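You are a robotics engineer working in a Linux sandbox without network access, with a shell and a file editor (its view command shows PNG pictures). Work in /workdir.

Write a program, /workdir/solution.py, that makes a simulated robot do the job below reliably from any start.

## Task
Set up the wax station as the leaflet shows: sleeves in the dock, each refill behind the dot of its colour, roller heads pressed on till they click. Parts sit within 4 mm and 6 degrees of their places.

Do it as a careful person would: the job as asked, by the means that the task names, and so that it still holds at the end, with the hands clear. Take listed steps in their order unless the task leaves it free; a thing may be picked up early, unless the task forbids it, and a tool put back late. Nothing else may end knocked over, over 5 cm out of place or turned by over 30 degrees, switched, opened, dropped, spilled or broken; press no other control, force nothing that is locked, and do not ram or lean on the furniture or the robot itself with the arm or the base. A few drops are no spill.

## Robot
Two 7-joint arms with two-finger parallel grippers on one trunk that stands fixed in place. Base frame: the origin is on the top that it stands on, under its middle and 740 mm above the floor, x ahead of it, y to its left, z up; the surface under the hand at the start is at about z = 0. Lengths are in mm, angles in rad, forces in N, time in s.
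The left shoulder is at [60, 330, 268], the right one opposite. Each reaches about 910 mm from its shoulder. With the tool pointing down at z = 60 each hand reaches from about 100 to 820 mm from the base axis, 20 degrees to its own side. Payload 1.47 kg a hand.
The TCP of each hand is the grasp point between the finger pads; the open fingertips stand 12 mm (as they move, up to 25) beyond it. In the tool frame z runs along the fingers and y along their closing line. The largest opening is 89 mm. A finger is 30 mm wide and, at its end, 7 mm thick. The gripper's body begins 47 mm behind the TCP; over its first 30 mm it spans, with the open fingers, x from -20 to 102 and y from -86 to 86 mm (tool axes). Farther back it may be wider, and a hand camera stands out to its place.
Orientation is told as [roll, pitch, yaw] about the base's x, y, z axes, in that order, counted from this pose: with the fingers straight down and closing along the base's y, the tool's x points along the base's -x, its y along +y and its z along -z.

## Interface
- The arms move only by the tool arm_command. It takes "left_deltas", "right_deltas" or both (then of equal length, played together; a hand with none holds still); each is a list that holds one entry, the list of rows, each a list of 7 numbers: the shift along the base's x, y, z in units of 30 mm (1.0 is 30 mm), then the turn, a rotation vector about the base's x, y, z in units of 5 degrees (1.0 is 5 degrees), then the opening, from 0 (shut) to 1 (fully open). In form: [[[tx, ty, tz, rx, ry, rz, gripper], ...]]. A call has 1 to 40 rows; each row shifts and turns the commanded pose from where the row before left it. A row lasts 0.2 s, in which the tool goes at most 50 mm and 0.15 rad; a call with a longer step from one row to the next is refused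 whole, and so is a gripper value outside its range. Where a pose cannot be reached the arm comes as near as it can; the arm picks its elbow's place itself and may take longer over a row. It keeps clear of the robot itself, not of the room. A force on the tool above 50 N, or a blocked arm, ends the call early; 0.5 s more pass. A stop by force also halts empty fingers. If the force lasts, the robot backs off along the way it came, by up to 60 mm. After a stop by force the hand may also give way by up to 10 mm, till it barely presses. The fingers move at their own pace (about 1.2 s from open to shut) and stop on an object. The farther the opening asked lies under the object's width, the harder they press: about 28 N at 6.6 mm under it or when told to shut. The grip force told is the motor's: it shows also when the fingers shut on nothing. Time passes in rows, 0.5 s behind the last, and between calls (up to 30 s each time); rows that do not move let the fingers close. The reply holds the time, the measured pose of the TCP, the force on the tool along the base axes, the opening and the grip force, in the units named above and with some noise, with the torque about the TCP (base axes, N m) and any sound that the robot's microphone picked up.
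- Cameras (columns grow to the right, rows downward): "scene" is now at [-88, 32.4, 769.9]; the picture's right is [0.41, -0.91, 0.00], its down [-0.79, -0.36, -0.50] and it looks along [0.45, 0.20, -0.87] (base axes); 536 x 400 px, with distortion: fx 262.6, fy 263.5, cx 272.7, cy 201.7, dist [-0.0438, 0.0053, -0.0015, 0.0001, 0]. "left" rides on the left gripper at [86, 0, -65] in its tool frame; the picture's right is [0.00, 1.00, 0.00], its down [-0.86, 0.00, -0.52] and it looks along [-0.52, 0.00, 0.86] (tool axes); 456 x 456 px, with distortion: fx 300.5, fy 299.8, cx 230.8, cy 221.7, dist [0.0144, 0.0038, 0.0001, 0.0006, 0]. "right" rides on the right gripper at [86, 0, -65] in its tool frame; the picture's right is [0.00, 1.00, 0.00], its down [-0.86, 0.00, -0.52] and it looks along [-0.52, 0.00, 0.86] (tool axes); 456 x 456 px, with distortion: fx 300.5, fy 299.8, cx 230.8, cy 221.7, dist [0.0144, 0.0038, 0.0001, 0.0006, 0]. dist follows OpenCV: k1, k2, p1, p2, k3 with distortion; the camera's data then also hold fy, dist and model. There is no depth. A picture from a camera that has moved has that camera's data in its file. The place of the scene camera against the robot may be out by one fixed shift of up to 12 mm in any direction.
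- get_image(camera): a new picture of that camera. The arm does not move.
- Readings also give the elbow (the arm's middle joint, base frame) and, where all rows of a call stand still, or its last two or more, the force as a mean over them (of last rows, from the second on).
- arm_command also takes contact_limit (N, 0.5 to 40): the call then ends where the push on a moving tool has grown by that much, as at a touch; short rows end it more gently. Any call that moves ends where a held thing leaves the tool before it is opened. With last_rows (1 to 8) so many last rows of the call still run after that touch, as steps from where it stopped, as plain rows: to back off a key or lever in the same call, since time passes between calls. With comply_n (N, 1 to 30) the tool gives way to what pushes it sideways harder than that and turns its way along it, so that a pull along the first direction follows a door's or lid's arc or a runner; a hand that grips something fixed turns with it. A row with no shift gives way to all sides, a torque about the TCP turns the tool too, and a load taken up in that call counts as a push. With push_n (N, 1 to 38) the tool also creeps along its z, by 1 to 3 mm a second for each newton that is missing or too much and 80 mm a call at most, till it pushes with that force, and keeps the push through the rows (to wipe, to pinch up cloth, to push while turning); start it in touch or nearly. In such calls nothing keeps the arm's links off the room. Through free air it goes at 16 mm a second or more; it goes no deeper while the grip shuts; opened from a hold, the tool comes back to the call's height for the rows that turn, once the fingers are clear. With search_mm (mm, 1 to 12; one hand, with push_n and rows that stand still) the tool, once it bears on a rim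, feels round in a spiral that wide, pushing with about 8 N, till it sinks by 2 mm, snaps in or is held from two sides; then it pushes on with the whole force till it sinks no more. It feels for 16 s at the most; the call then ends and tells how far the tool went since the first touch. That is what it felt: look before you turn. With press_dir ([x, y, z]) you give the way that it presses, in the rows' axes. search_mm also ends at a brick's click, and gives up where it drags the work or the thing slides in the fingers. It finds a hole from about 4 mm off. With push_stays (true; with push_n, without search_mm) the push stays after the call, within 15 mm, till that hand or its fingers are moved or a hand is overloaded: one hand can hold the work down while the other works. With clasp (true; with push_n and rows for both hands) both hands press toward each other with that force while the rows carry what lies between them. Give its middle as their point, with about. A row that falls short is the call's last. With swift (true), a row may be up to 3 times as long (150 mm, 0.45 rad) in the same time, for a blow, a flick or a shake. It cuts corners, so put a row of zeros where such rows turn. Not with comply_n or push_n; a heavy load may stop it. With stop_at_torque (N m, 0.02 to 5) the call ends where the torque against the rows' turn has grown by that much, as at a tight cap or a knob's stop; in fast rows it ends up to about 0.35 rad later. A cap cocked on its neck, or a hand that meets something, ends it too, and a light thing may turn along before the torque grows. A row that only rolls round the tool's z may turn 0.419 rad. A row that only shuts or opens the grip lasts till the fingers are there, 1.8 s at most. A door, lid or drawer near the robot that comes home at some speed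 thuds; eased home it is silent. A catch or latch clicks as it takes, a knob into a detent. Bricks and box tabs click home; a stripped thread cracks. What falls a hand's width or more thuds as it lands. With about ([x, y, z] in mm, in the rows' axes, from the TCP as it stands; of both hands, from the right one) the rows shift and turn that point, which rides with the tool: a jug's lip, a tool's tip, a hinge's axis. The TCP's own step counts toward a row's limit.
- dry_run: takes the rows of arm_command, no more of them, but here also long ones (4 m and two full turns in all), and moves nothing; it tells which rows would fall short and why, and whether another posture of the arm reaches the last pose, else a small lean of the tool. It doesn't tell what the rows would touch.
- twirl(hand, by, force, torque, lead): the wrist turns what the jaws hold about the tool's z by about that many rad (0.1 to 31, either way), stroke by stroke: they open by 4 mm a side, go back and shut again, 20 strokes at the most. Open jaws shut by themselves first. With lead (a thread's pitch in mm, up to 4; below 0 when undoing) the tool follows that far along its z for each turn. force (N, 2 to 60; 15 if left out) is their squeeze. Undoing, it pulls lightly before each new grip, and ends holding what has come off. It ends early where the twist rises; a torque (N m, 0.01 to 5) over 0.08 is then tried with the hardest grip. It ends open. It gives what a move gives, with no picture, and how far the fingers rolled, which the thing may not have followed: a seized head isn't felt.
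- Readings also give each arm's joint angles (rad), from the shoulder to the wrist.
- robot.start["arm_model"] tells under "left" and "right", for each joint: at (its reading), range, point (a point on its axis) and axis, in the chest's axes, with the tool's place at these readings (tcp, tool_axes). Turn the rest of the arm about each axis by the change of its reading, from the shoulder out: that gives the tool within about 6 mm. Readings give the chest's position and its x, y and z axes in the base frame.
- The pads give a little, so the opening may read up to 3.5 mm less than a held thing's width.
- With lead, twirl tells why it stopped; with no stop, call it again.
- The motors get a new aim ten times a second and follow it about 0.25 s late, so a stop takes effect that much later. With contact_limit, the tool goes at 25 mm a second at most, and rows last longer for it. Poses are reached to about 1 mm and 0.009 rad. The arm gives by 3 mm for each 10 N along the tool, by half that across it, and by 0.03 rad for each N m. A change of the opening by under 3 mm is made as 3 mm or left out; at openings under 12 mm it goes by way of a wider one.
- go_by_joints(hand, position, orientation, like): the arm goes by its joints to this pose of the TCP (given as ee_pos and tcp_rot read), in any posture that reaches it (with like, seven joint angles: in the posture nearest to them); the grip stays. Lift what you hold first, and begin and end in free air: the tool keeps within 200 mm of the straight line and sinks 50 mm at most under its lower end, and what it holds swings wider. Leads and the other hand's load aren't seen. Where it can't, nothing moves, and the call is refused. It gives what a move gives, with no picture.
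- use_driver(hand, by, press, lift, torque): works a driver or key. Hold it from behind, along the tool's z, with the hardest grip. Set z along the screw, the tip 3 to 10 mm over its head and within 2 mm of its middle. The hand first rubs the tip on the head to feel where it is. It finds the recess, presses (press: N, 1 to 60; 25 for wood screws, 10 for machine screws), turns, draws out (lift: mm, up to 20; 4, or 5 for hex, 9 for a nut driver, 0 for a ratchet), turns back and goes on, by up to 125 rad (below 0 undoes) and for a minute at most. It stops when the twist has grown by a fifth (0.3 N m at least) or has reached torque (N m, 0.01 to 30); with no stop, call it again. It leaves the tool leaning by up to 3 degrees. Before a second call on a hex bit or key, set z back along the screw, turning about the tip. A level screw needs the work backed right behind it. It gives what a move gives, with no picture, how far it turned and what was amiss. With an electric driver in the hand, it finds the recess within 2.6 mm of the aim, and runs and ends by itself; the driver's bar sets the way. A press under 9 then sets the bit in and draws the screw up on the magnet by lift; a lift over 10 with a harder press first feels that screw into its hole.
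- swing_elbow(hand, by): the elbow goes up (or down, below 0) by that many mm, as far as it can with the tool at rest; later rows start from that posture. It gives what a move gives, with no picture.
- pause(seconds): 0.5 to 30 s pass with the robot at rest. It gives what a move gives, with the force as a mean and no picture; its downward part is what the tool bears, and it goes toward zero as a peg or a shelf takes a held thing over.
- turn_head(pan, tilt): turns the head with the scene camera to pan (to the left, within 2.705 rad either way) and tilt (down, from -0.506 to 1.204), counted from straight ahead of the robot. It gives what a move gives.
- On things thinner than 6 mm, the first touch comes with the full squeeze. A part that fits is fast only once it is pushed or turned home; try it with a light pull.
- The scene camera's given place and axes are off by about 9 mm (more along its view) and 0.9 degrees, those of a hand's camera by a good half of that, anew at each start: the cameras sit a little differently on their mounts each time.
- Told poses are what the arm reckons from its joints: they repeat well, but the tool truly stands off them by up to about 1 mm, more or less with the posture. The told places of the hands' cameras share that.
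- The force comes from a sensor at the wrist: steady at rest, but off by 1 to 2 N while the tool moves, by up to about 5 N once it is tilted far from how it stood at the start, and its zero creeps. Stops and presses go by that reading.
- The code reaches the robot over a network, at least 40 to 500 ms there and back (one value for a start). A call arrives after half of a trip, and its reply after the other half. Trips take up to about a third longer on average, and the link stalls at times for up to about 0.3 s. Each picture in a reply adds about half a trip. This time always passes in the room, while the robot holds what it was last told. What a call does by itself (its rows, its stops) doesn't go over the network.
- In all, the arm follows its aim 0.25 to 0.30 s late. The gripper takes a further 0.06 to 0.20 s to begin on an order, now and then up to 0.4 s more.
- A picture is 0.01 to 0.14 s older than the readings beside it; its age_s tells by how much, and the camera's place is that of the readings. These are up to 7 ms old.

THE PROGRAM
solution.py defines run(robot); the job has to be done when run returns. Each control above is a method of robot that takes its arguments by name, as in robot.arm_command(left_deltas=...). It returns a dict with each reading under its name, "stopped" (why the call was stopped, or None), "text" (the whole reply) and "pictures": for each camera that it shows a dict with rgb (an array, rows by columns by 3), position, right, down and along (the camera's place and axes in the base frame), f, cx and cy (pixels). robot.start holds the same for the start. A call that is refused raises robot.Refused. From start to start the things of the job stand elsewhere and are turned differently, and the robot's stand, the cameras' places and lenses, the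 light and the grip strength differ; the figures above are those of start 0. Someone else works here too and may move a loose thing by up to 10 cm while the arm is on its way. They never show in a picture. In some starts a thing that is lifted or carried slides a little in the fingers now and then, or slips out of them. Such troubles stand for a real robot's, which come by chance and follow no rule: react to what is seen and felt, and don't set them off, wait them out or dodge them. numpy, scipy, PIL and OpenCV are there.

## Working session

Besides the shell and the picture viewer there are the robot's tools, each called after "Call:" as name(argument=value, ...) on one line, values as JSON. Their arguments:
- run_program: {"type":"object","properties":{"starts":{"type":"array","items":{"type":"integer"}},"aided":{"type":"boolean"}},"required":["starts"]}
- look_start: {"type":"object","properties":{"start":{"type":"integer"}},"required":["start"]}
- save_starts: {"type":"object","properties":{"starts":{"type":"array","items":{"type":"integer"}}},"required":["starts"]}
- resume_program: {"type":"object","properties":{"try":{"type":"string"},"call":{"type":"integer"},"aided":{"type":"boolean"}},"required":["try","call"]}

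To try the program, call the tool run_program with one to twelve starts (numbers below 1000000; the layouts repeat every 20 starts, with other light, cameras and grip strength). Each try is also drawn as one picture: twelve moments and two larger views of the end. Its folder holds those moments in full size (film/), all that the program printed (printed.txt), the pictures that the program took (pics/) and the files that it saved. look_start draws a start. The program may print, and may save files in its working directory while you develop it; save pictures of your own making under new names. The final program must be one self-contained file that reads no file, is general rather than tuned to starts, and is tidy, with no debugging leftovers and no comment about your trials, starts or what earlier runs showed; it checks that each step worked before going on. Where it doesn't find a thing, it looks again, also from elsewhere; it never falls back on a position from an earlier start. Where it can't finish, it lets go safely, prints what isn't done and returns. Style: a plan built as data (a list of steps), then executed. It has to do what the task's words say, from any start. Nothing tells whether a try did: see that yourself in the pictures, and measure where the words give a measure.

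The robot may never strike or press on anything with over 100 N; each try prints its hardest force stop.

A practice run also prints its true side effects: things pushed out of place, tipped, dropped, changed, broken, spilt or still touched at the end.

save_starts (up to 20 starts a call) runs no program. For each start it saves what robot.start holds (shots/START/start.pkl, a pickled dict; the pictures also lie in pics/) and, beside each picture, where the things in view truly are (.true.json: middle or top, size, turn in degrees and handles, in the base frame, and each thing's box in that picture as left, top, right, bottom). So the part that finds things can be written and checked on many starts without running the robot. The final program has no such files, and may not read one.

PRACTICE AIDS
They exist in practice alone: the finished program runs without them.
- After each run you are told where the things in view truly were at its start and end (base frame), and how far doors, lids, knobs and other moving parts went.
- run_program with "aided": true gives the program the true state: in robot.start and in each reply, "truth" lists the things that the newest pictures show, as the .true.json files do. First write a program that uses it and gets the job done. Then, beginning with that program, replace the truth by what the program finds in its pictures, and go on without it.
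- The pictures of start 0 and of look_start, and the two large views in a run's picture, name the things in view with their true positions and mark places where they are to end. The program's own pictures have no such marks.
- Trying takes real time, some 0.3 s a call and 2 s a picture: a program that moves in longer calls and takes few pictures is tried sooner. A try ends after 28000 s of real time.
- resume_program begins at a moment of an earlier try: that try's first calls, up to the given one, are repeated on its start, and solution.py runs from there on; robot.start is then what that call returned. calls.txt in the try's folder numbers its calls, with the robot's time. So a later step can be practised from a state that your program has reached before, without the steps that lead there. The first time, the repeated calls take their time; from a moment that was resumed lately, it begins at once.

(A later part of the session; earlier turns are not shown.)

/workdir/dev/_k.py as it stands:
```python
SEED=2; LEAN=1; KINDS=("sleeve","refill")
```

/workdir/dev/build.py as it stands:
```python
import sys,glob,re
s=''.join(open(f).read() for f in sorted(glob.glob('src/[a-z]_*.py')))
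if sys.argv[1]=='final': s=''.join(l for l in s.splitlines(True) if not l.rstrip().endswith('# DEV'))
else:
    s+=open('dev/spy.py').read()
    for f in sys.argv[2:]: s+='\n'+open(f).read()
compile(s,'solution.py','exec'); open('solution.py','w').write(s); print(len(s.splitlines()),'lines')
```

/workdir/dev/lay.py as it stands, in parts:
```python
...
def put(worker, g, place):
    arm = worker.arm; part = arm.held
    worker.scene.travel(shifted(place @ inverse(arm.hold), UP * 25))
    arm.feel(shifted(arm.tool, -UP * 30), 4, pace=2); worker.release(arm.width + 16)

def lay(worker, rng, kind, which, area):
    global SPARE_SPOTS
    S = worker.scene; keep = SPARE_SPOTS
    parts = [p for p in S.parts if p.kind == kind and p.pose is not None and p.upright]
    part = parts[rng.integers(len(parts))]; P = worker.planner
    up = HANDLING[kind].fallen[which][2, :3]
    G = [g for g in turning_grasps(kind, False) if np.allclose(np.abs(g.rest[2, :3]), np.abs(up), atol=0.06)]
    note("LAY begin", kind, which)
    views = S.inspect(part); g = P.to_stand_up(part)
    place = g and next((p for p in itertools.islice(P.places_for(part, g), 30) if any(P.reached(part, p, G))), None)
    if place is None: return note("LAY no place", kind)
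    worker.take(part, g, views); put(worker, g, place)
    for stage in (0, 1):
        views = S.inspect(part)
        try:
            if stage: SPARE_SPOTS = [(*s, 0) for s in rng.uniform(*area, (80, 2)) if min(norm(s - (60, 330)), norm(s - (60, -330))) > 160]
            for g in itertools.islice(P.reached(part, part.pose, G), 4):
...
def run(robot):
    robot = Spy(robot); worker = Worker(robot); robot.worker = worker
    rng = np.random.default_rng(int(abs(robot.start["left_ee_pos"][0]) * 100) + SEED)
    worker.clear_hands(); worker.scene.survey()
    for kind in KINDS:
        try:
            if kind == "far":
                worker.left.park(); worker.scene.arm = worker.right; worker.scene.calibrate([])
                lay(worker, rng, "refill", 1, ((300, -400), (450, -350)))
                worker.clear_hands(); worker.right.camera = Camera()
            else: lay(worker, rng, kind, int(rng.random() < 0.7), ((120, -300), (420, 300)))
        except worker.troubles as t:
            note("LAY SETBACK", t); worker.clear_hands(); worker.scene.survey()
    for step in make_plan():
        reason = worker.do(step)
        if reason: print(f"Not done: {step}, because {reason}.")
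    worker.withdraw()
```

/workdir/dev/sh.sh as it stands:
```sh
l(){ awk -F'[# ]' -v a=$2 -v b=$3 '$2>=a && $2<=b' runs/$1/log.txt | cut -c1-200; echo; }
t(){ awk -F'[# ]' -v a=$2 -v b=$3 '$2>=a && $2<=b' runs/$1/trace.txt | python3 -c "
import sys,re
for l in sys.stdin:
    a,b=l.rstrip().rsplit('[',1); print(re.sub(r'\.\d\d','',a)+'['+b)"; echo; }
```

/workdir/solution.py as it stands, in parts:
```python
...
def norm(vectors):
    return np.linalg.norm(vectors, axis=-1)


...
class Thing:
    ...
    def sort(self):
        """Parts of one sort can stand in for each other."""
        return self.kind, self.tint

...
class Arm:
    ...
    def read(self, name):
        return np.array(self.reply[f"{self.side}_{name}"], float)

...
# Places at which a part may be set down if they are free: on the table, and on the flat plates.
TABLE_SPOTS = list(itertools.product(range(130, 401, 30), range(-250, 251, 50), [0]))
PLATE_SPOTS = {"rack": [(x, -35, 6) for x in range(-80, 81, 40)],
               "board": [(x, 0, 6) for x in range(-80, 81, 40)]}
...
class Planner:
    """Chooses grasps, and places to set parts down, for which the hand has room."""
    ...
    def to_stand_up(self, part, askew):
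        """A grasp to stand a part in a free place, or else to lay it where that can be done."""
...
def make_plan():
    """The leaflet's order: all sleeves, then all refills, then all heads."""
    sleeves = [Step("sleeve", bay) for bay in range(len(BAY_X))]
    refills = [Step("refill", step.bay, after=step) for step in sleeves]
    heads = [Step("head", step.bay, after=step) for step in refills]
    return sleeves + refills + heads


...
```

View /workdir/pics/a.png

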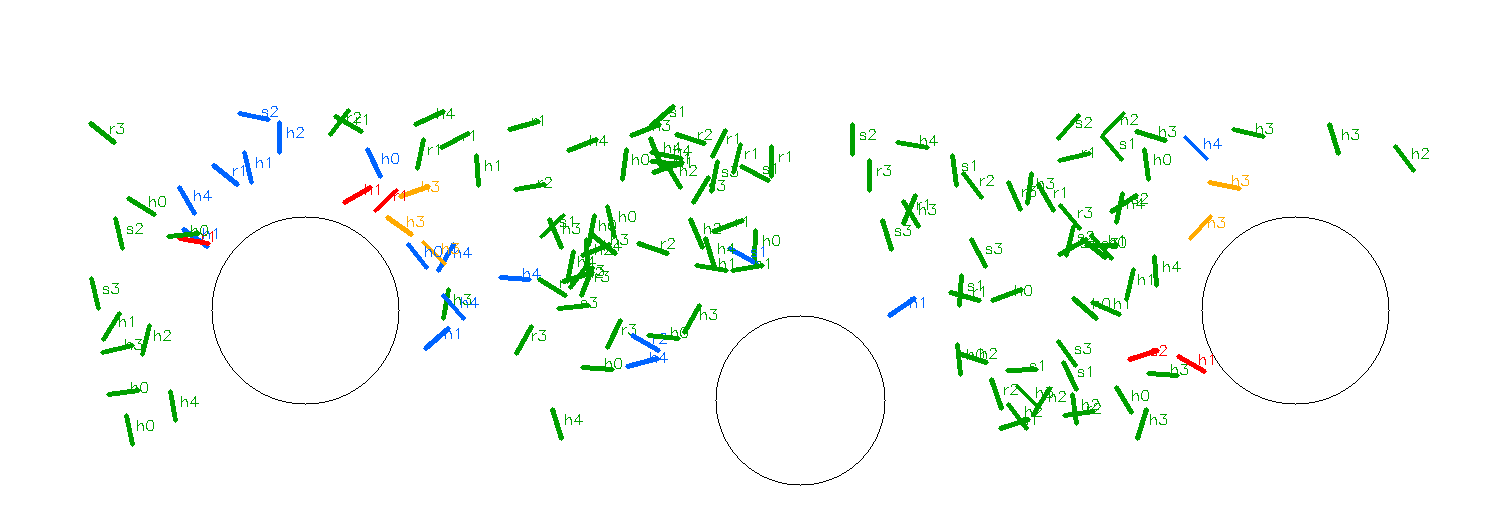

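```bash
cd /workdir && cat dev/spy.py && cat dev/sum.py && python3 dev/build.py dev && python3 -c "import solution" && echo ok
```

```text
import json, time as _time
class Spy:
    me = None
    def __init__(s, r):
        s.r = r; s.start = r.start; s.Refused = r.Refused; s.meta = []; s.truth = []; s.n = 0; Spy.me = s; s.worker = None
    def __getattr__(s, k):
        f = getattr(s.r, k)
        def g(**a):
            s.n += 1; s.last = next((v[0] for q, v in a.items() if 'deltas' in q), []), {q: v for q, v in a.items() if 'deltas' not in q} if k == 'arm_command' else k
            return f(**a)
        return g
    def get_image(s, camera):
        s.n += 1
        r = s.r.get_image(camera=camera); T = r.get('truth') or []; s.truth = T['things'] if isinstance(T, dict) else T
        import sys
        f = sys._getframe(1); names = []
        while f and len(names) < 5: names.append(f.f_code.co_name); f = f.f_back
        tag = [n for n in names if n not in ('picture', 'look', '<listcomp>', '<lambda>')][0]
        a = s.worker.arm
        s.meta.append(dict(tag=tag, n=s.n, cam=camera, truth=s.truth, pos=a.at, rot=a.read('tcp_rot'), gap=a.gap, t=a.reply['time'], mount=a.camera.mount.copy(), held=a.held and a.held.kind, hold=a.hold))
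        json.dump(s.meta, open('meta.json', 'w'), default=lambda a: np.asarray(a).tolist())
        return r
def _fmt(a, kind=None):
    if isinstance(a, np.ndarray) and a.shape == (4, 4):
        t = "<%.1f %.1f %.1f y%.1f t%.0f>" % (*a[:3, 3], heading(a[:, 0]) / DEG, np.arccos(np.clip(a[2, 2], -1, 1)) / DEG)
        key = dict(sleeve='heater sleeve', refill='wax refill', head='roller head', dock='dock').get(kind)
        T = [u for u in (Spy.me.truth if Spy.me else []) if key and u['name'].endswith(key)]
        if T:
            c = apply(a, UP * SHAPES[kind].size[2] / 2); u = min(T, key=lambda u: norm(c - u['centre']))
            t += "(err %.1f %.1f %.1f y%.1f)" % (*(c - u['centre']), wrap(heading(a[:, 0]) / DEG - u['yaw'], 180))
        return t
    if isinstance(a, np.ndarray): return '[' + ' '.join('%.2f' % v for v in a.ravel()) + ']'
    if isinstance(a, float): return '%.2f' % a
    return str(a)
def note(*a):
    kind = next((x for x in a if isinstance(x, str) and x in SHAPES), None)
    line = ' '.join(_fmt(x, kind) for x in a)
    if not Spy.me: return print(line)
    with open('log.txt', 'a') as f: print('#%d' % Spy.me.n, line, file=f)
def inhand(arm):
    return _fmt(arm.held.pose, arm.held.kind)
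def trace(arm):
    rows, options = Spy.me.last
    ex = [l[:170] for l in arm.reply['text'].split('\n') if l and not l.startswith(('left', 'right', 'chest', 'head pan', 'time', 'stops so far', 'hardest press')) and "row's line" not in l]
    if ex: note('    !', ex, arm.at, arm.gap)
    with open('trace.txt', 'a') as f: print('#%d' % Spy.me.n, arm.reply['time'], arm.side, len(rows), options, *[_fmt(x) for x in (arm.at, arm.read('tcp_rot') / DEG, arm.read('wrist_force'), arm.gap, arm.read('elbow'), arm.read('joint angles'))], file=f)
import sys,glob,re,numpy as np
np.set_printoptions(suppress=True,precision=2,linewidth=200)
S={}
def add(k,v): S.setdefault(k,[]).append(v)
F=r'(-?[\d.]+)'
for f in sorted(sum((glob.glob(f'runs/{a}_*/log.txt') for a in sys.argv[1:]),[])):
    ev=[]
    for l in open(f):
        w=l.split(); e=re.search(r'err (\S+) (\S+) (\S+) y(\S+)\)',l); e=[float(x) for x in e.groups()] if e else []
        if w[1] in('near','hover','found'): add(w[1]+' '+w[2],[float(w[-1])])
        if w[1]=='large': add('large '+w[2],[max(eval(l[l.rindex('['):]))])
        if w[1]=='calib': add('calib',[float(w[2]),float(w[3])])
        if w[1]=='gripped': add('gripped '+w[2],[float(x) for x in w[3:]])
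        if w[1]=='grasp' and e: add('grasp '+w[2],e)
        if w[1]=='base': add('base '+w[2],[float(w[-3])]+e[:2])
        if w[1]=='slide': add('slide '+w[6],[float(w[4][:-1]),float(w[5])]+e[2:3])
        if w[1]=='INSERT': add('left '+w[2],[float(w[w.index('left')+1])])
        if w[1]=='PRESS': add('press',[float(w[-1][:-1]),float(w[5][:-1])])
        if w[1]=='CHECK': add('check '+w[2],[float(w[-3][:-1]),float(w[-2]),float(w[-1])])
        if w[1] in('SETBACK','STANDUP','SEARCHED','FINGERTIPS','LAY','SETDOWN','UNWIND') or w[1]=='!' and "['heard: snap']" not in l or 'PRESS False' in l or w[1]=='INSERT' and float(w[w.index('left')+1])>7: ev.append(re.sub(r'\(err.*?\)','',' '.join(w)).replace('; the commanded pose is now the measured one','')[:190])
    if any('LAY' in x for x in ev):
        k=max(i for i,x in enumerate(ev) if 'LAY' in x); ev=[x for i,x in enumerate(ev) if i>k or not re.search('STANDUP|SETDOWN|begin',x)]
    ev=[re.sub(r'(\d)\.\d+',r'\1',x) for x in ev if 'left the tool' not in x]
    print(f.split('/')[1],*ev[:30],sep='\n    ' if ev else '')
for k,v in sorted(S.items()):
    n=min(map(len,v)); v=np.array([x[:n] for x in v]); print(k,len(v),' | '.join(' '.join('%.2f'%x for x in c) for c in np.percentile(v,[0,5,50,100],axis=0).T))
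1601 lines
ok
```

Call:
run_program(starts=[217,113,137,138,139,156], aided=true)

```text
start 217: the program ran to its end; ended at 498 s after 288 calls; force stops 0; side effects: none; picture: runs/040_start217/film.png
truly, at the start (base frame, mm): wax heater dock middle [277.0, 196.0, 23.0], turned -89.0 degrees; heater sleeve middle [231.0, 553.0, 56.0], turned 56.0 degrees; honey wax refill middle [289.0, -94.0, 66.0], turned -78.0 degrees; heater sleeve middle [220.0, 470.0, 56.0], turned -90.0 degrees; aloe wax refill middle [305.0, -165.0, 66.0], turned -78.0 degrees; heater sleeve middle [220.0, 382.0, 56.0], turned -90.0 degrees; berry wax refill middle [274.0, -24.0, 66.0], turned -78.0 degrees; roller head middle [194.0, -33.0, 21.0], turned -78.0 degrees; roller head middle [211.0, -112.0, 21.0], turned -78.0 degrees; roller head middle [228.0, -190.0, 21.0], turned -78.0 degrees; wax station leaflet middle [479.0, 155.0, 133.0], turned -94.0 degrees; wax refill board middle [250.0, -103.0, 15.0], turned -78.0 degrees
truly, at the end (base frame, mm): wax heater dock middle [277.0, 196.0, 23.0], turned -89.0 degrees; heater sleeve middle [284.0, 275.0, 68.0], turned -89.0 degrees; honey wax refill middle [284.0, 275.0, 88.0], turned -89.0 degrees; heater sleeve middle [288.0, 118.0, 68.0], turned 91.0 degrees; aloe wax refill middle [286.0, 196.0, 88.0], turned -89.0 degrees; heater sleeve middle [286.0, 196.0, 68.0], turned -89.0 degrees; berry wax refill middle [288.0, 119.0, 88.0], turned -89.0 degrees; roller head middle [284.0, 275.0, 153.0], turned -89.0 degrees; roller head middle [286.0, 196.0, 153.0], turned -89.0 degrees; roller head middle [288.0, 119.0, 153.0], turned -88.0 degrees; heater sleeve board middle [220.0, 470.0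, 3.0], turned -90.0 degrees

start 113: the program ran to its end; ended at 651 s after 336 calls; force stops 0; side effects: none; picture: runs/040_start113/film.png
truly, at the start (base frame, mm): wax heater dock middle [322.0, 139.0, 23.0], turned -96.0 degrees; heater sleeve middle [320.0, 508.0, 56.0], turned -90.0 degrees; honey wax refill middle [360.0, -140.0, 66.0], turned -90.0 degrees; heater sleeve middle [320.0, 420.0, 56.0], turned -90.0 degrees; aloe wax refill middle [360.0, -212.0, 66.0], turned -90.0 degrees; heater sleeve middle [320.0, 332.0, 56.0], turned -90.0 degrees; berry wax refill middle [360.0, -68.0, 66.0], turned -90.0 degrees; roller head middle [280.0, -60.0, 21.0], turned -90.0 degrees; roller head middle [295.0, -142.0, 21.0], turned -78.0 degrees; roller head middle [280.0, -220.0, 21.0], turned -90.0 degrees; wax station leaflet middle [588.0, 165.0, 133.0], turned -92.0 degrees; wax refill board middle [320.0, -140.0, 15.0], turned -90.0 degrees
truly, at the end (base frame, mm): wax heater dock middle [322.0, 139.0, 23.0], turned -96.0 degrees; heater sleeve middle [323.0, 61.0, 68.0], turned 84.0 degrees; honey wax refill middle [338.0, 215.0, 88.0], turned -96.0 degrees; heater sleeve middle [331.0, 137.0, 68.0], turned -96.0 degrees; aloe wax refill middle [331.0, 138.0, 88.0], turned -96.0 degrees; heater sleeve middle [339.0, 215.0, 68.0], turned -96.0 degrees; berry wax refill middle [323.0, 61.0, 88.0], turned -96.0 degrees; roller head middle [323.0, 61.0, 153.0], turned -96.0 degrees; roller head middle [331.0, 138.0, 153.0], turned -96.0 degrees; roller head middle [338.0, 215.0, 153.0], turned -95.0 degrees; heater sleeve board middle [320.0, 420.0, 3.0], turned -90.0 degrees
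Setback with the sleeve in bay 1: it slipped out of the fingers.
Setback with the head in bay 1: the head is no longer where it was.

start 137: the program ran to its end; ended at 557 s after 290 calls; force stops 0; side effects: none; picture: runs/040_start137/film.png
truly, at the start (base frame, mm): wax heater dock middle [277.0, 196.0, 23.0], turned -89.0 degrees; heater sleeve middle [231.0, 553.0, 56.0], turned 56.0 degrees; honey wax refill middle [289.0, -94.0, 66.0], turned -78.0 degrees; heater sleeve middle [220.0, 470.0, 56.0], turned -90.0 degrees; aloe wax refill middle [305.0, -165.0, 66.0], turned -78.0 degrees; heater sleeve middle [220.0, 382.0, 56.0], turned -90.0 degrees; berry wax refill middle [274.0, -24.0, 66.0], turned -78.0 degrees; roller head middle [194.0, -33.0, 21.0], turned -78.0 degrees; roller head middle [211.0, -112.0, 21.0], turned -78.0 degrees; roller head middle [228.0, -190.0, 21.0], turned -78.0 degrees; wax station leaflet middle [479.0, 155.0, 133.0], turned -94.0 degrees; wax refill board middle [250.0, -103.0, 15.0], turned -78.0 degrees; heater sleeve board middle [220.0, 470.0, 3.0], turned -90.0 degrees
truly, at the end (base frame, mm): wax heater dock middle [276.0, 196.0, 23.0], turned -88.0 degrees; heater sleeve middle [282.0, 275.0, 68.0], turned -88.0 degrees; honey wax refill middle [282.0, 275.0, 88.0], turned -88.0 degrees; heater sleeve middle [287.0, 119.0, 68.0], turned 92.0 degrees; aloe wax refill middle [284.0, 197.0, 88.0], turned -88.0 degrees; heater sleeve middle [284.0, 197.0, 68.0], turned -88.0 degrees; berry wax refill middle [287.0, 119.0, 88.0], turned -88.0 degrees; roller head middle [282.0, 275.0, 154.0], turned -88.0 degrees; roller head middle [284.0, 197.0, 153.0], turned -88.0 degrees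; roller head middle [287.0, 119.0, 153.0], turned -88.0 degrees; heater sleeve board middle [220.0, 470.0, 3.0], turned -90.0 degrees

start 138: the program ran to its end; ended at 732 s after 373 calls; force stops 0; side effects: none; picture: runs/040_start138/film.png
truly, at the start (base frame, mm): wax heater dock middle [308.0, 94.0, 23.0], turned -94.0 degrees; heater sleeve middle [281.0, 482.0, 56.0], turned 156.0 degrees; honey wax refill middle [310.0, -190.0, 66.0], turned -90.0 degrees; heater sleeve middle [253.0, 356.0, 56.0], turned 18.0 degrees; aloe wax refill middle [310.0, -262.0, 66.0], turned -90.0 degrees; heater sleeve middle [270.0, 282.0, 56.0], turned -90.0 degrees; berry wax refill middle [310.0, -118.0, 66.0], turned -90.0 degrees; roller head middle [230.0, -110.0, 21.0], turned -90.0 degrees; roller head middle [221.0, -195.0, 21.0], turned -33.0 degrees; roller head middle [230.0, -270.0, 21.0], turned -90.0 degrees; wax station leaflet middle [502.0, 136.0, 133.0], turned -87.0 degrees; wax refill board middle [270.0, -190.0, 15.0], turned -90.0 degrees
truly, at the end (base frame, mm): wax heater dock middle [308.0, 94.0, 23.0], turned -94.0 degrees; heater sleeve middle [322.0, 171.0, 68.0], turned 85.0 degrees; honey wax refill middle [322.0, 172.0, 88.0], turned -95.0 degrees; heater sleeve middle [309.0, 16.0, 68.0], turned -95.0 degrees; aloe wax refill middle [317.0, 92.0, 88.0], turned -94.0 degrees; heater sleeve middle [316.0, 93.0, 68.0], turned -94.0 degrees; berry wax refill middle [309.0, 16.0, 88.0], turned -95.0 degrees; roller head middle [322.0, 172.0, 153.0], turned -95.0 degrees; roller head middle [309.0, 16.0, 153.0], turned -95.0 degrees; roller head middle [317.0, 92.0, 153.0], turned -94.0 degrees; heater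 sleeve board middle [270.0, 370.0, 3.0], turned -90.0 degrees
Setback with the sleeve in bay 3: it slipped out of the fingers.
Setback with the refill in bay 2: it slipped out of the fingers.
Setback with the refill in bay 3: it slipped out of the fingers.

start 139: the program ran to its end; ended at 576 s after 306 calls; force stops 0; side effects: none; picture: runs/040_start139/film.png
truly, at the start (base frame, mm): wax heater dock middle [330.0, 85.0, 23.0], turned -83.0 degrees; heater sleeve middle [320.0, 458.0, 56.0], turned -90.0 degrees; honey wax refill middle [360.0, -190.0, 66.0], turned -90.0 degrees; heater sleeve middle [320.0, 370.0, 56.0], turned -90.0 degrees; aloe wax refill middle [360.0, -262.0, 66.0], turned -90.0 degrees; heater sleeve middle [300.0, 299.0, 56.0], turned -6.0 degrees; berry wax refill middle [360.0, -118.0, 66.0], turned -90.0 degrees; roller head middle [280.0, -110.0, 21.0], turned -90.0 degrees; roller head middle [280.0, -190.0, 21.0], turned -90.0 degrees; roller head middle [280.0, -270.0, 21.0], turned -90.0 degrees; wax station leaflet middle [527.0, 102.0, 133.0], turned -94.0 degrees; wax refill board middle [320.0, -190.0, 15.0], turned -90.0 degrees
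truly, at the end (base frame, mm): wax heater dock middle [330.0, 85.0, 23.0], turned -83.0 degrees; heater sleeve middle [348.0, 9.0, 68.0], turned -82.0 degrees; honey wax refill middle [328.0, 165.0, 88.0], turned -83.0 degrees; heater sleeve middle [328.0, 164.0, 68.0], turned -83.0 degrees; aloe wax refill middle [338.0, 86.0, 88.0], turned -83.0 degrees; heater sleeve middle [339.0, 86.0, 68.0], turned -83.0 degrees; berry wax refill middle [347.0, 10.0, 88.0], turned -82.0 degrees; roller head middle [347.0, 10.0, 153.0], turned 98.0 degrees; roller head middle [328.0, 165.0, 153.0], turned -83.0 degrees; roller head middle [338.0, 86.0, 153.0], turned -83.0 degrees; heater sleeve board middle [320.0, 370.0, 3.0], turned -90.0 degrees
Setback with the head in bay 1: the head is no longer where it was.

start 156: the program ran to its end; ended at 546 s after 294 calls; force stops 0; side effects: none; picture: runs/040_start156/film.png
truly, at the start (base frame, mm): wax heater dock middle [300.0, 191.0, 23.0], turned -70.0 degrees; heater sleeve middle [270.0, 558.0, 56.0], turned -90.0 degrees; honey wax refill middle [310.0, -90.0, 66.0], turned -90.0 degrees; heater sleeve middle [259.0, 476.0, 56.0], turned 174.0 degrees; aloe wax refill middle [310.0, -162.0, 66.0], turned -90.0 degrees; heater sleeve middle [270.0, 382.0, 56.0], turned -90.0 degrees; berry wax refill middle [310.0, -18.0, 66.0], turned -90.0 degrees; roller head middle [230.0, -10.0, 21.0], turned -90.0 degrees; roller head middle [230.0, -90.0, 21.0], turned -90.0 degrees; roller head middle [230.0, -170.0, 21.0], turned -90.0 degrees; wax station leaflet middle [523.0, 183.0, 133.0], turned -90.0 degrees; wax refill board middle [270.0, -90.0, 15.0], turned -90.0 degrees; heater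 sleeve board middle [270.0, 470.0, 3.0], turned -90.0 degrees
truly, at the end (base frame, mm): wax heater dock middle [300.0, 190.0, 23.0], turned -70.0 degrees; heater sleeve middle [335.0, 120.0, 68.0], turned 110.0 degrees; honey wax refill middle [282.0, 265.0, 88.0], turned -70.0 degrees; heater sleeve middle [281.0, 266.0, 68.0], turned 110.0 degrees; aloe wax refill middle [308.0, 192.0, 88.0], turned -70.0 degrees; heater sleeve middle [308.0, 193.0, 68.0], turned -70.0 degrees; berry wax refill middle [334.0, 120.0, 88.0], turned -69.0 degrees; roller head middle [282.0, 265.0, 153.0], turned -70.0 degrees; roller head middle [308.0, 192.0, 153.0], turned -70.0 degrees; roller head middle [334.0, 120.0, 153.0], turned -70.0 degrees; heater sleeve board middle [270.0, 470.0, 3.0], turned -90.0 degrees
```

```bash
cd /workdir && python3 dev/sum.py 040 | grep -E "^040|^    "
```

```text
040_start113
    #40 SETBACK sleeve in bay 1 it slipped out of the fingers
    #215 SETBACK head in bay 1 the head is no longer where it was
    #332 UNWIND [260 130 360] [2 -1 -0 2 -0 1 -1]
040_start137
    #47 INSERT sleeve in bay 1 (0, 0) left 25 [-1 -1 -1]
    #48 ! ['the left tool went since the first touch: [-2, 0, 0]'] [281 275 107] 38
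    #49 SEARCHED 0 [-0 -0 0]
    #200 INSERT head in bay 1 (0, 0) left 7 [-0 -0 0]
040_start138
    #92 SETBACK sleeve in bay 3 it slipped out of the fingers
    #169 SETBACK refill in bay 2 it slipped out of the fingers
    #221 SETBACK refill in bay 3 it slipped out of the fingers
    #369 UNWIND [259 129 359] [2 0 -2 2 0 1 -2]
040_start139
    #186 SETBACK head in bay 1 the head is no longer where it was
040_start156
040_start217
```

```bash
cd /workdir && python3 - <<'E'
s=open('dev/lay.py').read()
s=s.replace('SPARE_SPOTS','TABLE_SPOTS').replace('arm.width','arm.gap').replace('P.to_stand_up(part)','P.to_stand_up(part, False)')
s=s.replace("    global TABLE_SPOTS\n    S = worker.scene; keep = TABLE_SPOTS","    global TABLE_SPOTS, PLATE_SPOTS\n    S = worker.scene; keep = TABLE_SPOTS, PLATE_SPOTS")
s=s.replace("if stage: TABLE_SPOTS = [","if stage: PLATE_SPOTS = {}; TABLE_SPOTS = [").replace("> 160]","> globals().get('NEAR', 160) and norm(s) > 110]")
s=s.replace("finally: TABLE_SPOTS = keep","finally: TABLE_SPOTS, PLATE_SPOTS = keep")
s=s.replace("((120, -300), (420, 300)))","globals().get('AREA', ((120, -300), (420, 300))))")
s=s.replace("""    for step in make_plan():""","""    if globals().get("ASKEW"):
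        real, seen = Planner.to_stand_up, set()
        def once(self, part, askew):
            if not part.upright and id(part) not in seen:
                seen.add(id(part))
                global askew_grasps
                keep = askew_grasps
                def only(part):
                    for g in keep(part):
                        if 0.3 < np.sort(np.abs(g.hold[1, :3]))[1]: yield g
                askew_grasps = only
                try: g = real(self, part, True)
                finally: askew_grasps = keep
                if g: return g
            return real(self, part, askew)
        Planner.to_stand_up = once
    for step in make_plan():""")
open('dev/lay.py','w').write(s)
E
echo 'SEED=2; LEAN=0; KINDS=("head",)' > dev/_k.py; python3 dev/build.py dev dev/_k.py dev/lay.py && python3 -c "import solution" && python3 -m pyflakes solution.py 2>&1 | head; grep -n "TABLE_SPOTS\|PLATE_SPOTS" dev/lay.py
```

```text
1678 lines
python3.13: No module named pyflakes
8:    global TABLE_SPOTS, PLATE_SPOTS
9:    S = worker.scene; keep = TABLE_SPOTS, PLATE_SPOTS
22:            if stage: PLATE_SPOTS = {}; TABLE_SPOTS = [(*s, 0) for s in rng.uniform(*area, (80, 2)) if min(norm(s - (60, 330)), norm(s - (60, -330))) > globals().get('NEAR', 160) and norm(s) > 110]
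27:        finally: TABLE_SPOTS, PLATE_SPOTS = keep
```

Call:
run_program(starts=[157,177,158,176,159,197], aided=true)

```text
start 157: the program ran to its end; ended at 603 s after 385 calls; force stops 0; side effects: none; picture: runs/041_start157/film.png
truly, at the start (base frame, mm): wax heater dock middle [277.0, 196.0, 23.0], turned -89.0 degrees; heater sleeve middle [231.0, 553.0, 56.0], turned 56.0 degrees; honey wax refill middle [289.0, -94.0, 66.0], turned -78.0 degrees; heater sleeve middle [220.0, 470.0, 56.0], turned -90.0 degrees; aloe wax refill middle [305.0, -165.0, 66.0], turned -78.0 degrees; heater sleeve middle [220.0, 382.0, 56.0], turned -90.0 degrees; berry wax refill middle [274.0, -24.0, 66.0], turned -78.0 degrees; roller head middle [194.0, -33.0, 21.0], turned -78.0 degrees; roller head middle [211.0, -112.0, 21.0], turned -78.0 degrees; roller head middle [228.0, -190.0, 21.0], turned -78.0 degrees; wax station leaflet middle [479.0, 155.0, 133.0], turned -94.0 degrees; wax refill board middle [250.0, -103.0, 15.0], turned -78.0 degrees
truly, at the end (base frame, mm): wax heater dock middle [277.0, 196.0, 23.0], turned -89.0 degrees; heater sleeve middle [283.0, 275.0, 68.0], turned -89.0 degrees; honey wax refill middle [282.0, 275.0, 88.0], turned -89.0 degrees; heater sleeve middle [287.0, 119.0, 68.0], turned 91.0 degrees; aloe wax refill middle [284.0, 197.0, 88.0], turned -88.0 degrees; heater sleeve middle [285.0, 196.0, 68.0], turned -88.0 degrees; berry wax refill middle [286.0, 120.0, 88.0], turned -88.0 degrees; roller head middle [282.0, 275.0, 153.0], turned -89.0 degrees; roller head middle [284.0, 197.0, 153.0], turned -88.0 degrees; roller head middle [286.0, 120.0, 153.0], turned -89.0 degrees; heater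 sleeve board middle [220.0, 470.0, 3.0], turned -90.0 degrees

start 177: the program ran to its end; ended at 612 s after 371 calls; force stops 0; side effects: none; picture: runs/041_start177/film.png
truly, at the start (base frame, mm): wax heater dock middle [277.0, 196.0, 23.0], turned -89.0 degrees; heater sleeve middle [231.0, 553.0, 56.0], turned 56.0 degrees; honey wax refill middle [289.0, -94.0, 66.0], turned -78.0 degrees; heater sleeve middle [220.0, 470.0, 56.0], turned -90.0 degrees; aloe wax refill middle [305.0, -165.0, 66.0], turned -78.0 degrees; heater sleeve middle [220.0, 382.0, 56.0], turned -90.0 degrees; berry wax refill middle [274.0, -24.0, 66.0], turned -78.0 degrees; roller head middle [194.0, -33.0, 21.0], turned -78.0 degrees; roller head middle [211.0, -112.0, 21.0], turned -78.0 degrees; roller head middle [228.0, -190.0, 21.0], turned -78.0 degrees; wax station leaflet middle [479.0, 155.0, 133.0], turned -94.0 degrees; wax refill board middle [250.0, -103.0, 15.0], turned -78.0 degrees
truly, at the end (base frame, mm): wax heater dock middle [277.0, 196.0, 23.0], turned -89.0 degrees; heater sleeve middle [283.0, 274.0, 68.0], turned -89.0 degrees; honey wax refill middle [283.0, 273.0, 88.0], turned -89.0 degrees; heater sleeve middle [288.0, 119.0, 68.0], turned 91.0 degrees; aloe wax refill middle [286.0, 196.0, 88.0], turned -89.0 degrees; heater sleeve middle [286.0, 196.0, 68.0], turned -89.0 degrees; berry wax refill middle [288.0, 119.0, 88.0], turned -89.0 degrees; roller head middle [283.0, 274.0, 153.0], turned -89.0 degrees; roller head middle [286.0, 196.0, 153.0], turned -88.0 degrees; roller head middle [288.0, 119.0, 153.0], turned -89.0 degrees; heater sleeve board middle [220.0, 470.0, 3.0], turned -90.0 degrees

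start 158: the program ran to its end; ended at 719 s after 352 calls; force stops 0; side effects: none; picture: runs/041_start158/film.png
truly, at the start (base frame, mm): wax heater dock middle [308.0, 94.0, 23.0], turned -94.0 degrees; heater sleeve middle [281.0, 482.0, 56.0], turned 156.0 degrees; honey wax refill middle [310.0, -190.0, 66.0], turned -90.0 degrees; heater sleeve middle [253.0, 356.0, 56.0], turned 18.0 degrees; aloe wax refill middle [310.0, -262.0, 66.0], turned -90.0 degrees; heater sleeve middle [270.0, 282.0, 56.0], turned -90.0 degrees; berry wax refill middle [310.0, -118.0, 66.0], turned -90.0 degrees; roller head middle [230.0, -110.0, 21.0], turned -90.0 degrees; roller head middle [221.0, -195.0, 21.0], turned -33.0 degrees; roller head middle [230.0, -270.0, 21.0], turned -90.0 degrees; wax station leaflet middle [502.0, 136.0, 133.0], turned -87.0 degrees; wax refill board middle [270.0, -190.0, 15.0], turned -90.0 degrees
truly, at the end (base frame, mm): wax heater dock middle [308.0, 94.0, 23.0], turned -94.0 degrees; heater sleeve middle [322.0, 171.0, 68.0], turned 86.0 degrees; honey wax refill middle [322.0, 171.0, 88.0], turned -94.0 degrees; heater sleeve middle [310.0, 16.0, 68.0], turned -94.0 degrees; aloe wax refill middle [316.0, 94.0, 88.0], turned -94.0 degrees; heater sleeve middle [316.0, 93.0, 68.0], turned -94.0 degrees; berry wax refill middle [310.0, 17.0, 88.0], turned -94.0 degrees; roller head middle [322.0, 171.0, 153.0], turned -94.0 degrees; roller head middle [310.0, 17.0, 153.0], turned -94.0 degrees; roller head middle [316.0, 94.0, 153.0], turned -94.0 degrees; heater sleeve board middle [270.0, 370.0, 3.0], turned -90.0 degrees

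start 176: the program ran to its end; ended at 920 s after 425 calls; force stops 0; side effects: none; picture: runs/041_start176/film.png
truly, at the start (base frame, mm): wax heater dock middle [300.0, 191.0, 23.0], turned -70.0 degrees; heater sleeve middle [270.0, 558.0, 56.0], turned -90.0 degrees; honey wax refill middle [310.0, -90.0, 66.0], turned -90.0 degrees; heater sleeve middle [259.0, 476.0, 56.0], turned 174.0 degrees; aloe wax refill middle [310.0, -162.0, 66.0], turned -90.0 degrees; heater sleeve middle [270.0, 382.0, 56.0], turned -90.0 degrees; berry wax refill middle [310.0, -18.0, 66.0], turned -90.0 degrees; roller head middle [230.0, -10.0, 21.0], turned -90.0 degrees; roller head middle [230.0, -90.0, 21.0], turned -90.0 degrees; roller head middle [230.0, -170.0, 21.0], turned -90.0 degrees; wax station leaflet middle [523.0, 183.0, 133.0], turned -90.0 degrees; wax refill board middle [270.0, -90.0, 15.0], turned -90.0 degrees
truly, at the end (base frame, mm): wax heater dock middle [300.0, 190.0, 23.0], turned -70.0 degrees; heater sleeve middle [335.0, 120.0, 68.0], turned 110.0 degrees; honey wax refill middle [282.0, 265.0, 88.0], turned -70.0 degrees; heater sleeve middle [282.0, 266.0, 68.0], turned 110.0 degrees; aloe wax refill middle [308.0, 194.0, 88.0], turned -70.0 degrees; heater sleeve middle [308.0, 193.0, 68.0], turned -70.0 degrees; berry wax refill middle [335.0, 119.0, 88.0], turned -71.0 degrees; roller head middle [282.0, 265.0, 153.0], turned -70.0 degrees; roller head middle [308.0, 194.0, 153.0], turned -70.0 degrees; roller head middle [335.0, 120.0, 153.0], turned 109.0 degrees; heater sleeve board middle [270.0, 470.0, 3.0], turned -90.0 degrees
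Setback with the refill in bay 3: it slipped out of the fingers.

start 159: the program ran to its end; ended at 610 s after 385 calls; force stops 0; side effects: none; picture: runs/041_start159/film.png
truly, at the start (base frame, mm): wax heater dock middle [330.0, 85.0, 23.0], turned -83.0 degrees; heater sleeve middle [320.0, 458.0, 56.0], turned -90.0 degrees; honey wax refill middle [360.0, -190.0, 66.0], turned -90.0 degrees; heater sleeve middle [320.0, 370.0, 56.0], turned -90.0 degrees; aloe wax refill middle [360.0, -262.0, 66.0], turned -90.0 degrees; heater sleeve middle [300.0, 299.0, 56.0], turned -6.0 degrees; berry wax refill middle [360.0, -118.0, 66.0], turned -90.0 degrees; roller head middle [280.0, -110.0, 21.0], turned -90.0 degrees; roller head middle [280.0, -190.0, 21.0], turned -90.0 degrees; roller head middle [280.0, -270.0, 21.0], turned -90.0 degrees; wax station leaflet middle [527.0, 102.0, 133.0], turned -94.0 degrees; wax refill board middle [320.0, -190.0, 15.0], turned -90.0 degrees
truly, at the end (base frame, mm): wax heater dock middle [330.0, 85.0, 23.0], turned -83.0 degrees; heater sleeve middle [348.0, 9.0, 68.0], turned -83.0 degrees; honey wax refill middle [327.0, 165.0, 88.0], turned -83.0 degrees; heater sleeve middle [328.0, 164.0, 68.0], turned -83.0 degrees; aloe wax refill middle [338.0, 86.0, 88.0], turned -83.0 degrees; heater sleeve middle [339.0, 86.0, 68.0], turned -83.0 degrees; berry wax refill middle [349.0, 10.0, 88.0], turned -83.0 degrees; roller head middle [338.0, 86.0, 153.0], turned -83.0 degrees; roller head middle [349.0, 10.0, 153.0], turned -83.0 degrees; roller head middle [327.0, 165.0, 153.0], turned -83.0 degrees; heater sleeve board middle [320.0, 370.0, 3.0], turned -90.0 degrees
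Setback with the head in bay 2: the head is no longer where it was.

start 197: the program ran to its end; ended at 761 s after 435 calls; force stops 0; side effects: none; picture: runs/041_start197/film.png
truly, at the start (base frame, mm): wax heater dock middle [277.0, 196.0, 23.0], turned -89.0 degrees; heater sleeve middle [231.0, 553.0, 56.0], turned 56.0 degrees; honey wax refill middle [289.0, -94.0, 66.0], turned -78.0 degrees; heater sleeve middle [220.0, 470.0, 56.0], turned -90.0 degrees; aloe wax refill middle [305.0, -165.0, 66.0], turned -78.0 degrees; heater sleeve middle [220.0, 382.0, 56.0], turned -90.0 degrees; berry wax refill middle [274.0, -24.0, 66.0], turned -78.0 degrees; roller head middle [194.0, -33.0, 21.0], turned -78.0 degrees; roller head middle [211.0, -112.0, 21.0], turned -78.0 degrees; roller head middle [228.0, -190.0, 21.0], turned -78.0 degrees; wax station leaflet middle [479.0, 155.0, 133.0], turned -94.0 degrees; wax refill board middle [250.0, -103.0, 15.0], turned -78.0 degrees
truly, at the end (base frame, mm): wax heater dock middle [277.0, 196.0, 23.0], turned -89.0 degrees; heater sleeve middle [284.0, 275.0, 68.0], turned -89.0 degrees; honey wax refill middle [284.0, 275.0, 88.0], turned -89.0 degrees; heater sleeve middle [287.0, 119.0, 68.0], turned 91.0 degrees; aloe wax refill middle [285.0, 196.0, 88.0], turned -89.0 degrees; heater sleeve middle [285.0, 196.0, 68.0], turned -89.0 degrees; berry wax refill middle [287.0, 119.0, 88.0], turned -89.0 degrees; roller head middle [284.0, 275.0, 153.0], turned -89.0 degrees; roller head middle [287.0, 119.0, 153.0], turned -89.0 degrees; roller head middle [285.0, 196.0, 153.0], turned -89.0 degrees; heater sleeve board middle [220.0, 470.0, 3.0], turned -90.0 degrees
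Setback with the refill in bay 1: it slipped out of the fingers.
```

```bash
cd /workdir && python3 dev/sum.py 041 | grep -E "^041|^    "
```

```text
041_start157
    #97 LAY no place head
    #317 INSERT head in bay 2 (0, 0) left 8 [-0 1 0]
041_start158
    #37 LAY no place head
    #268 STANDUP left head <229 -270 5 y89 t1> 51 False [179 -10 0]
    #279 SETDOWN <190 49 -0 y29 t0> [119 -9 0] [78 271 559]
    #348 UNWIND [259 130 360] [2 -1 -0 2 -0 1 -1]
041_start159
    #95 LAY no place head
    #301 SETBACK head in bay 2 the head is no longer where it was
041_start176
    #50 LAY SETBACK it slipped out of the fingers
    #212 SETBACK refill in bay 3 it slipped out of the fingers
    #330 STANDUP left head <222 -149 19 y100 t92> 51 False [-169 -26 0]
    #376 SETDOWN <136 0 8 y-90 t20> [0 44 0] [277 325 471]
    #385 UNWIND [260 129 360] [1 -0 -0 2 -0 1 -1]
041_start177
    #99 LAY no place head
041_start197
    #91 LAY SETBACK the head is no longer where it was
    #204 SETBACK refill in bay 1 it slipped out of the fingers
    #229 STANDUP left refill <303 -164 8 y102 t0> 23 False [102 0 0]
    #241 SETDOWN <190 99 4 y100 t0> [100 -0 -0] [-11 397 549]
```

```bash
cd /workdir && . dev/sh.sh; l 041_start176 300 400; sed -n 1,200p src/b_shapes.py
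```

```text
#300   slide [0.23 -0.27 0.03] 0.56 head <308.0 193.7 177.7 y110.3 t0>(err -0.1 -0.3 -0.3 y0.3)
#303   INSERT head in bay 2 (0, 0) left 5.09 [-0.60 0.10 0.10]
#310     ! ['heard: snap'] [309.00 193.00 165.60] 24.80
#310   PRESS True [0.30 -0.30 -5.40] [-0.50 -0.80 14.70]
#318   CHECK head <307.7 194.0 136.9 y-69.8 t0>(err -0.3 -0.0 -1.1 y0.2) [-0.16 0.22 -1.08] 0.56 0.99
#318 STEP head in bay 3
#327   singly [0.51 0.86 0.52 0.71]
#327   near head <222.8 -149.5 19.1 y100.3 t92>(err 0.5 0.2 -0.4 y0.3) 0.55
#327 found head <222.8 -149.5 19.0 y100.2 t92>(err 0.5 0.2 -0.4 y0.2) 0.55
#327   lean head <222.8 -149.6 19.2 y100.4 t91>(err 0.6 0.1 -0.0 y0.4) 0.65 0.02
#330   STANDUP left head <222.8 -149.5 19.0 y100.2 t92>(err 0.5 0.2 -0.4 y0.2) 51 False [-169.76 -26.77 0.01]
#332   hover head <222.1 -149.5 19.3 y100.2 t92>(err -0.2 0.2 -0.2 y0.2) 0.62
#332   grasp head <222.6 -149.5 19.5 y100.3 t92>(err 0.4 0.2 0.1 y0.3) 51 67 11.95 [-9.52 0.00 26.40]
#338   gripped head 51.20 -0.53 0.46
#376   SETDOWN <136.0 0.1 8.9 y-90.0 t20> [0.00 44.98 0.00] [277.10 325.00 471.80]
#385   UNWIND [260.20 129.80 360.20] [1.77 -0.86 -0.57 2.20 -0.43 1.71 -1.82]
#390   singly [0.40 0.35]
#390   near head <140.8 -2.1 6.5 y-90.2 t20>(err -1.3 -2.1 5.6 y-0.2) 0.31
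#390 found head <136.6 -1.5 1.0 y90.5 t0>(err -0.4 -1.5 1.0 y0.5) 0.61
#390   lean head <137.1 -1.9 0.6 y90.4 t2>(err -0.3 -1.6 0.6 y0.4) 0.68 0.04
#393   hover head <137.6 -1.6 0.5 y90.6 t0>(err 0.6 -1.6 0.5 y0.6) 0.82
#393   grasp head <137.4 -1.4 -0.0 y90.8 t0>(err 0.4 -1.4 -0.0 y0.8) 25 41 0.45 [-0.00 0.00 27.39]
#397   gripped head 24.80 -0.03 0.73
#400   base refill <335.2 118.7 30.0 y-70.7 t0>(err 0.2 -0.3 -0.0 y-0.7) 0.65 [-0.38 -0.25]

# ---------------------------------------------------------------- the things
# A thing's frame: origin under its middle, x along its long side, its front towards -y.

@dataclass
class Shape:
    size: tuple
    solids: list
    marks: list = field(default_factory=list)    # outlines on faces: (points, the face's normal)
    telltale: np.ndarray = None                  # the edges to search by, if not those on its top

    def corners(self):
        return np.unique(np.vstack([solid.edges.reshape(-1, 3) for solid in self.solids]), axis=0)

    def resting(self, turn, support=0.0):
        """Its pose when it is so turned and rests at a height, its middle over the origin."""
        middle = apply(turn, UP * self.size[2] / 2)
        return shifted(turn, -at_height(middle, apply(turn, self.corners)[:, 2].min() - support))


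BAY_X, BAY_Y, DOT_Y, DOCK_TOP = (-78, 0, 78), 8, -29, 46
ROLLER = [[x, 7.5 * np.cos(a), 23 + 7.5 * np.sin(a)]
          for a in np.arange(20) * 18 * DEG for x in (-23, 23)]
NECK_BEVEL = np.array([[21.5, -8.5, 114.5], [21.5, 8.5, 114.5],
                       [20.5, 7.5, 116], [20.5, -7.5, 116]])
LEAFLET_FOOT = np.array([[[x, -96, 0], [x + 6, -96, 0]] for x in range(-210, 210, 6)])
SHAPES = {
    "dock": Shape((250, 92, 46), [block(250, 92, 0, DOCK_TOP, radius=16, bevel=2.5, foot=2.5)],
                  [(ring(63, 39, 8, DOCK_TOP - 2, (x, BAY_Y)), UP) for x in BAY_X]
                  + [(ring(16, 16, 8, DOCK_TOP, (x, DOT_Y)), UP) for x in BAY_X]),
    "dot": Shape((16, 16, 0), [block(16, 16, -0.1, 0, radius=8)]),
    "sleeve": Shape((62, 38, 100), [block(62, 38, 0, 100, radius=7.5, bevel=1.5, foot=3)],
                    [(ring(50, 24, 2.5, 99), UP)]
                    + [m for x in (-13, 0, 13) for m in print_on_faces(6, 33, 84, 38, x)]),
    "refill": Shape((49, 23, 116), [block(49, 23, 0, 108, radius=4, foot=2),
                                    block(43, 17, 107, 116, bevel=1.2)],
                    [(NECK_BEVEL * [end, 1, 1], np.array([end, 0, 0])) for end in (-1, 1)]
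                    + print_on_faces(38, 86, 104, 23)),
    "head": Shape((51, 25, 30), [block(51, 25, 0, 16, radius=3, foot=2), Solid(ROLLER)]
                  + [block(4, 15.5, 16, 28, at=(x, 0)) for x in (-23.5, 23.5)],
                  [(ring(44, 18, z=1), -UP)]),
    "rack": Shape((230, 150, 30), [block(230, 150, 0, 6, radius=12),
                                   block(212, 40, 6, 30, at=(0, 40))]),
    "board": Shape((250, 100, 6), [block(250, 100, 0, 6, radius=12)]),
    "leaflet": Shape((420, 193, 265), [Solid(ring(420, 193), ring(420, 1, z=265))],
                     telltale=LEAFLET_FOOT),
}


@dataclass
class Handling:
    """How a kind of part is held, how it sits on the thing that takes it, and how it falls."""
    depths: tuple    # how far the fingertips reach down from its top, the best first
    seat: float      # the height of its foot over the foot of the thing that takes it
    entry: float     # its way from the rim to the seat
    steady: float    # the tilt (degrees) from which it drops back onto its foot
    fallen: tuple    # the turns in which it lies once it has fallen over


ON_END, ON_SIDE = frame(pitch=90 * DEG), frame(roll=90 * DEG)
HANDLING = {
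    "sleeve": Handling((34, 25, 17), 18, 28, 3, (ON_END, ON_SIDE)),
    "refill": Handling((25,), 12, 88, 3, (ON_END, ON_SIDE)),
    "head": Handling((27, 22), 108, 8, 31, (ON_END, frame(roll=110 * DEG), frame(roll=170 * DEG))),
}
WHITE, BEIGE = (0.01, 0.01), (0.07, 0.21)


@dataclass(eq=False)
class Thing:
    kind: str
    tint: tuple = None
    pose: np.ndarray = None      # None while it is not known
    seated: bool = False

    @property
    def shape(self):
        return SHAPES[self.kind]

    @property
    def sort(self):
        """Parts of one sort can stand in for each other."""
        return self.kind, self.tint

    @property
    def middle(self):
        return apply(self.pose, UP * self.shape.size[2] / 2)

    @property
    def corners(self):
        return apply(self.pose, self.shape.corners)

    @property
    def body(self):
        return apply(self.pose, self.shape.solids[0].samples())

    @property
    def top(self):
        return at_height(self.middle, self.corners[:, 2].max())

    @property
    def bottom(self):
        return at_height(self.middle, self.corners[:, 2].min())

    @property
    def heading(self):
        """The direction of one of its level sides."""
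        return heading(self.pose[:, np.abs(self.pose[2, :2]).round().argmin()])

    @property
    def upright(self):
        return self.pose[2, 2] > np.cos(2 * DEG)

    @property
    def level(self):
        """Whether it rests flat on one of its faces."""
        return np.abs(self.pose[2, :3]).max() > np.cos(2 * DEG)

    def distance(self, points, above=-1.0):
        """How near the points come to those of its solids that rise above a height."""
        local = apply(inverse(self.pose), points)
        return min((solid.distance(local).min() for solid in self.shape.solids
                    if apply(self.pose, solid.edges)[..., 2].max() > above), default=np.inf)


# ---------------------------------------------------------------- the hand, in the tool's frame

TOOL_DOWN = np.diag([-1.0, 1.0, -1.0, 1.0])
OPEN = 88.8
WRIST = np.array([0, 0, -250])
CAMERA, CLEAR_SIGHT = np.array([86, 0, -65]), np.array([-0.35, 0, 0.937])
HAND_BODY = [block(124, 64, -100, -46, at=(41, 0)), block(108, 114, -260, -73, radius=30)]


def fingertip(gap):
    """How far the fingertips stand beyond the TCP: they swing on links of 55 mm."""
    return np.sqrt(55 ** 2 - (gap / 2 - 9) ** 2) - 30.5


@functools.cache
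def finger_solids(gap):
    def slab(side, thickness, z, inner=gap / 2):
        return ring(30, thickness, z=z, at=(0, side * (inner + thickness / 2)))

    tip = fingertip(gap)
    return [solid for side in (-1, 1) for solid in (
        Solid(slab(side, 7, tip), slab(side, 7, tip - 18)),
        Solid(slab(side, 12, tip - 18), slab(side, 12, tip - 39)),
        Solid(slab(side, 18, tip - 39), slab(side, 75, -47, inner=10)))]


@functools.cache
def hand_points(gap):
    return np.vstack([solid.samples() for solid in finger_solids(gap) + HAND_BODY])


def tool_pose(at, yaw, pitch=0.0):
    return frame(at, yaw, pitch) @ TOOL_DOWN


def lean(tool):
    """The angle between the fingers and straight down."""
    return np.arccos(np.clip(-tool[2, 2], -1, 1))


def tool_angles(tool):
    """Yaw, pitch and roll."""
    return Rotation.from_matrix((tool @ TOOL_DOWN)[:3, :3]).as_euler("xyz")[::-1].copy()
```

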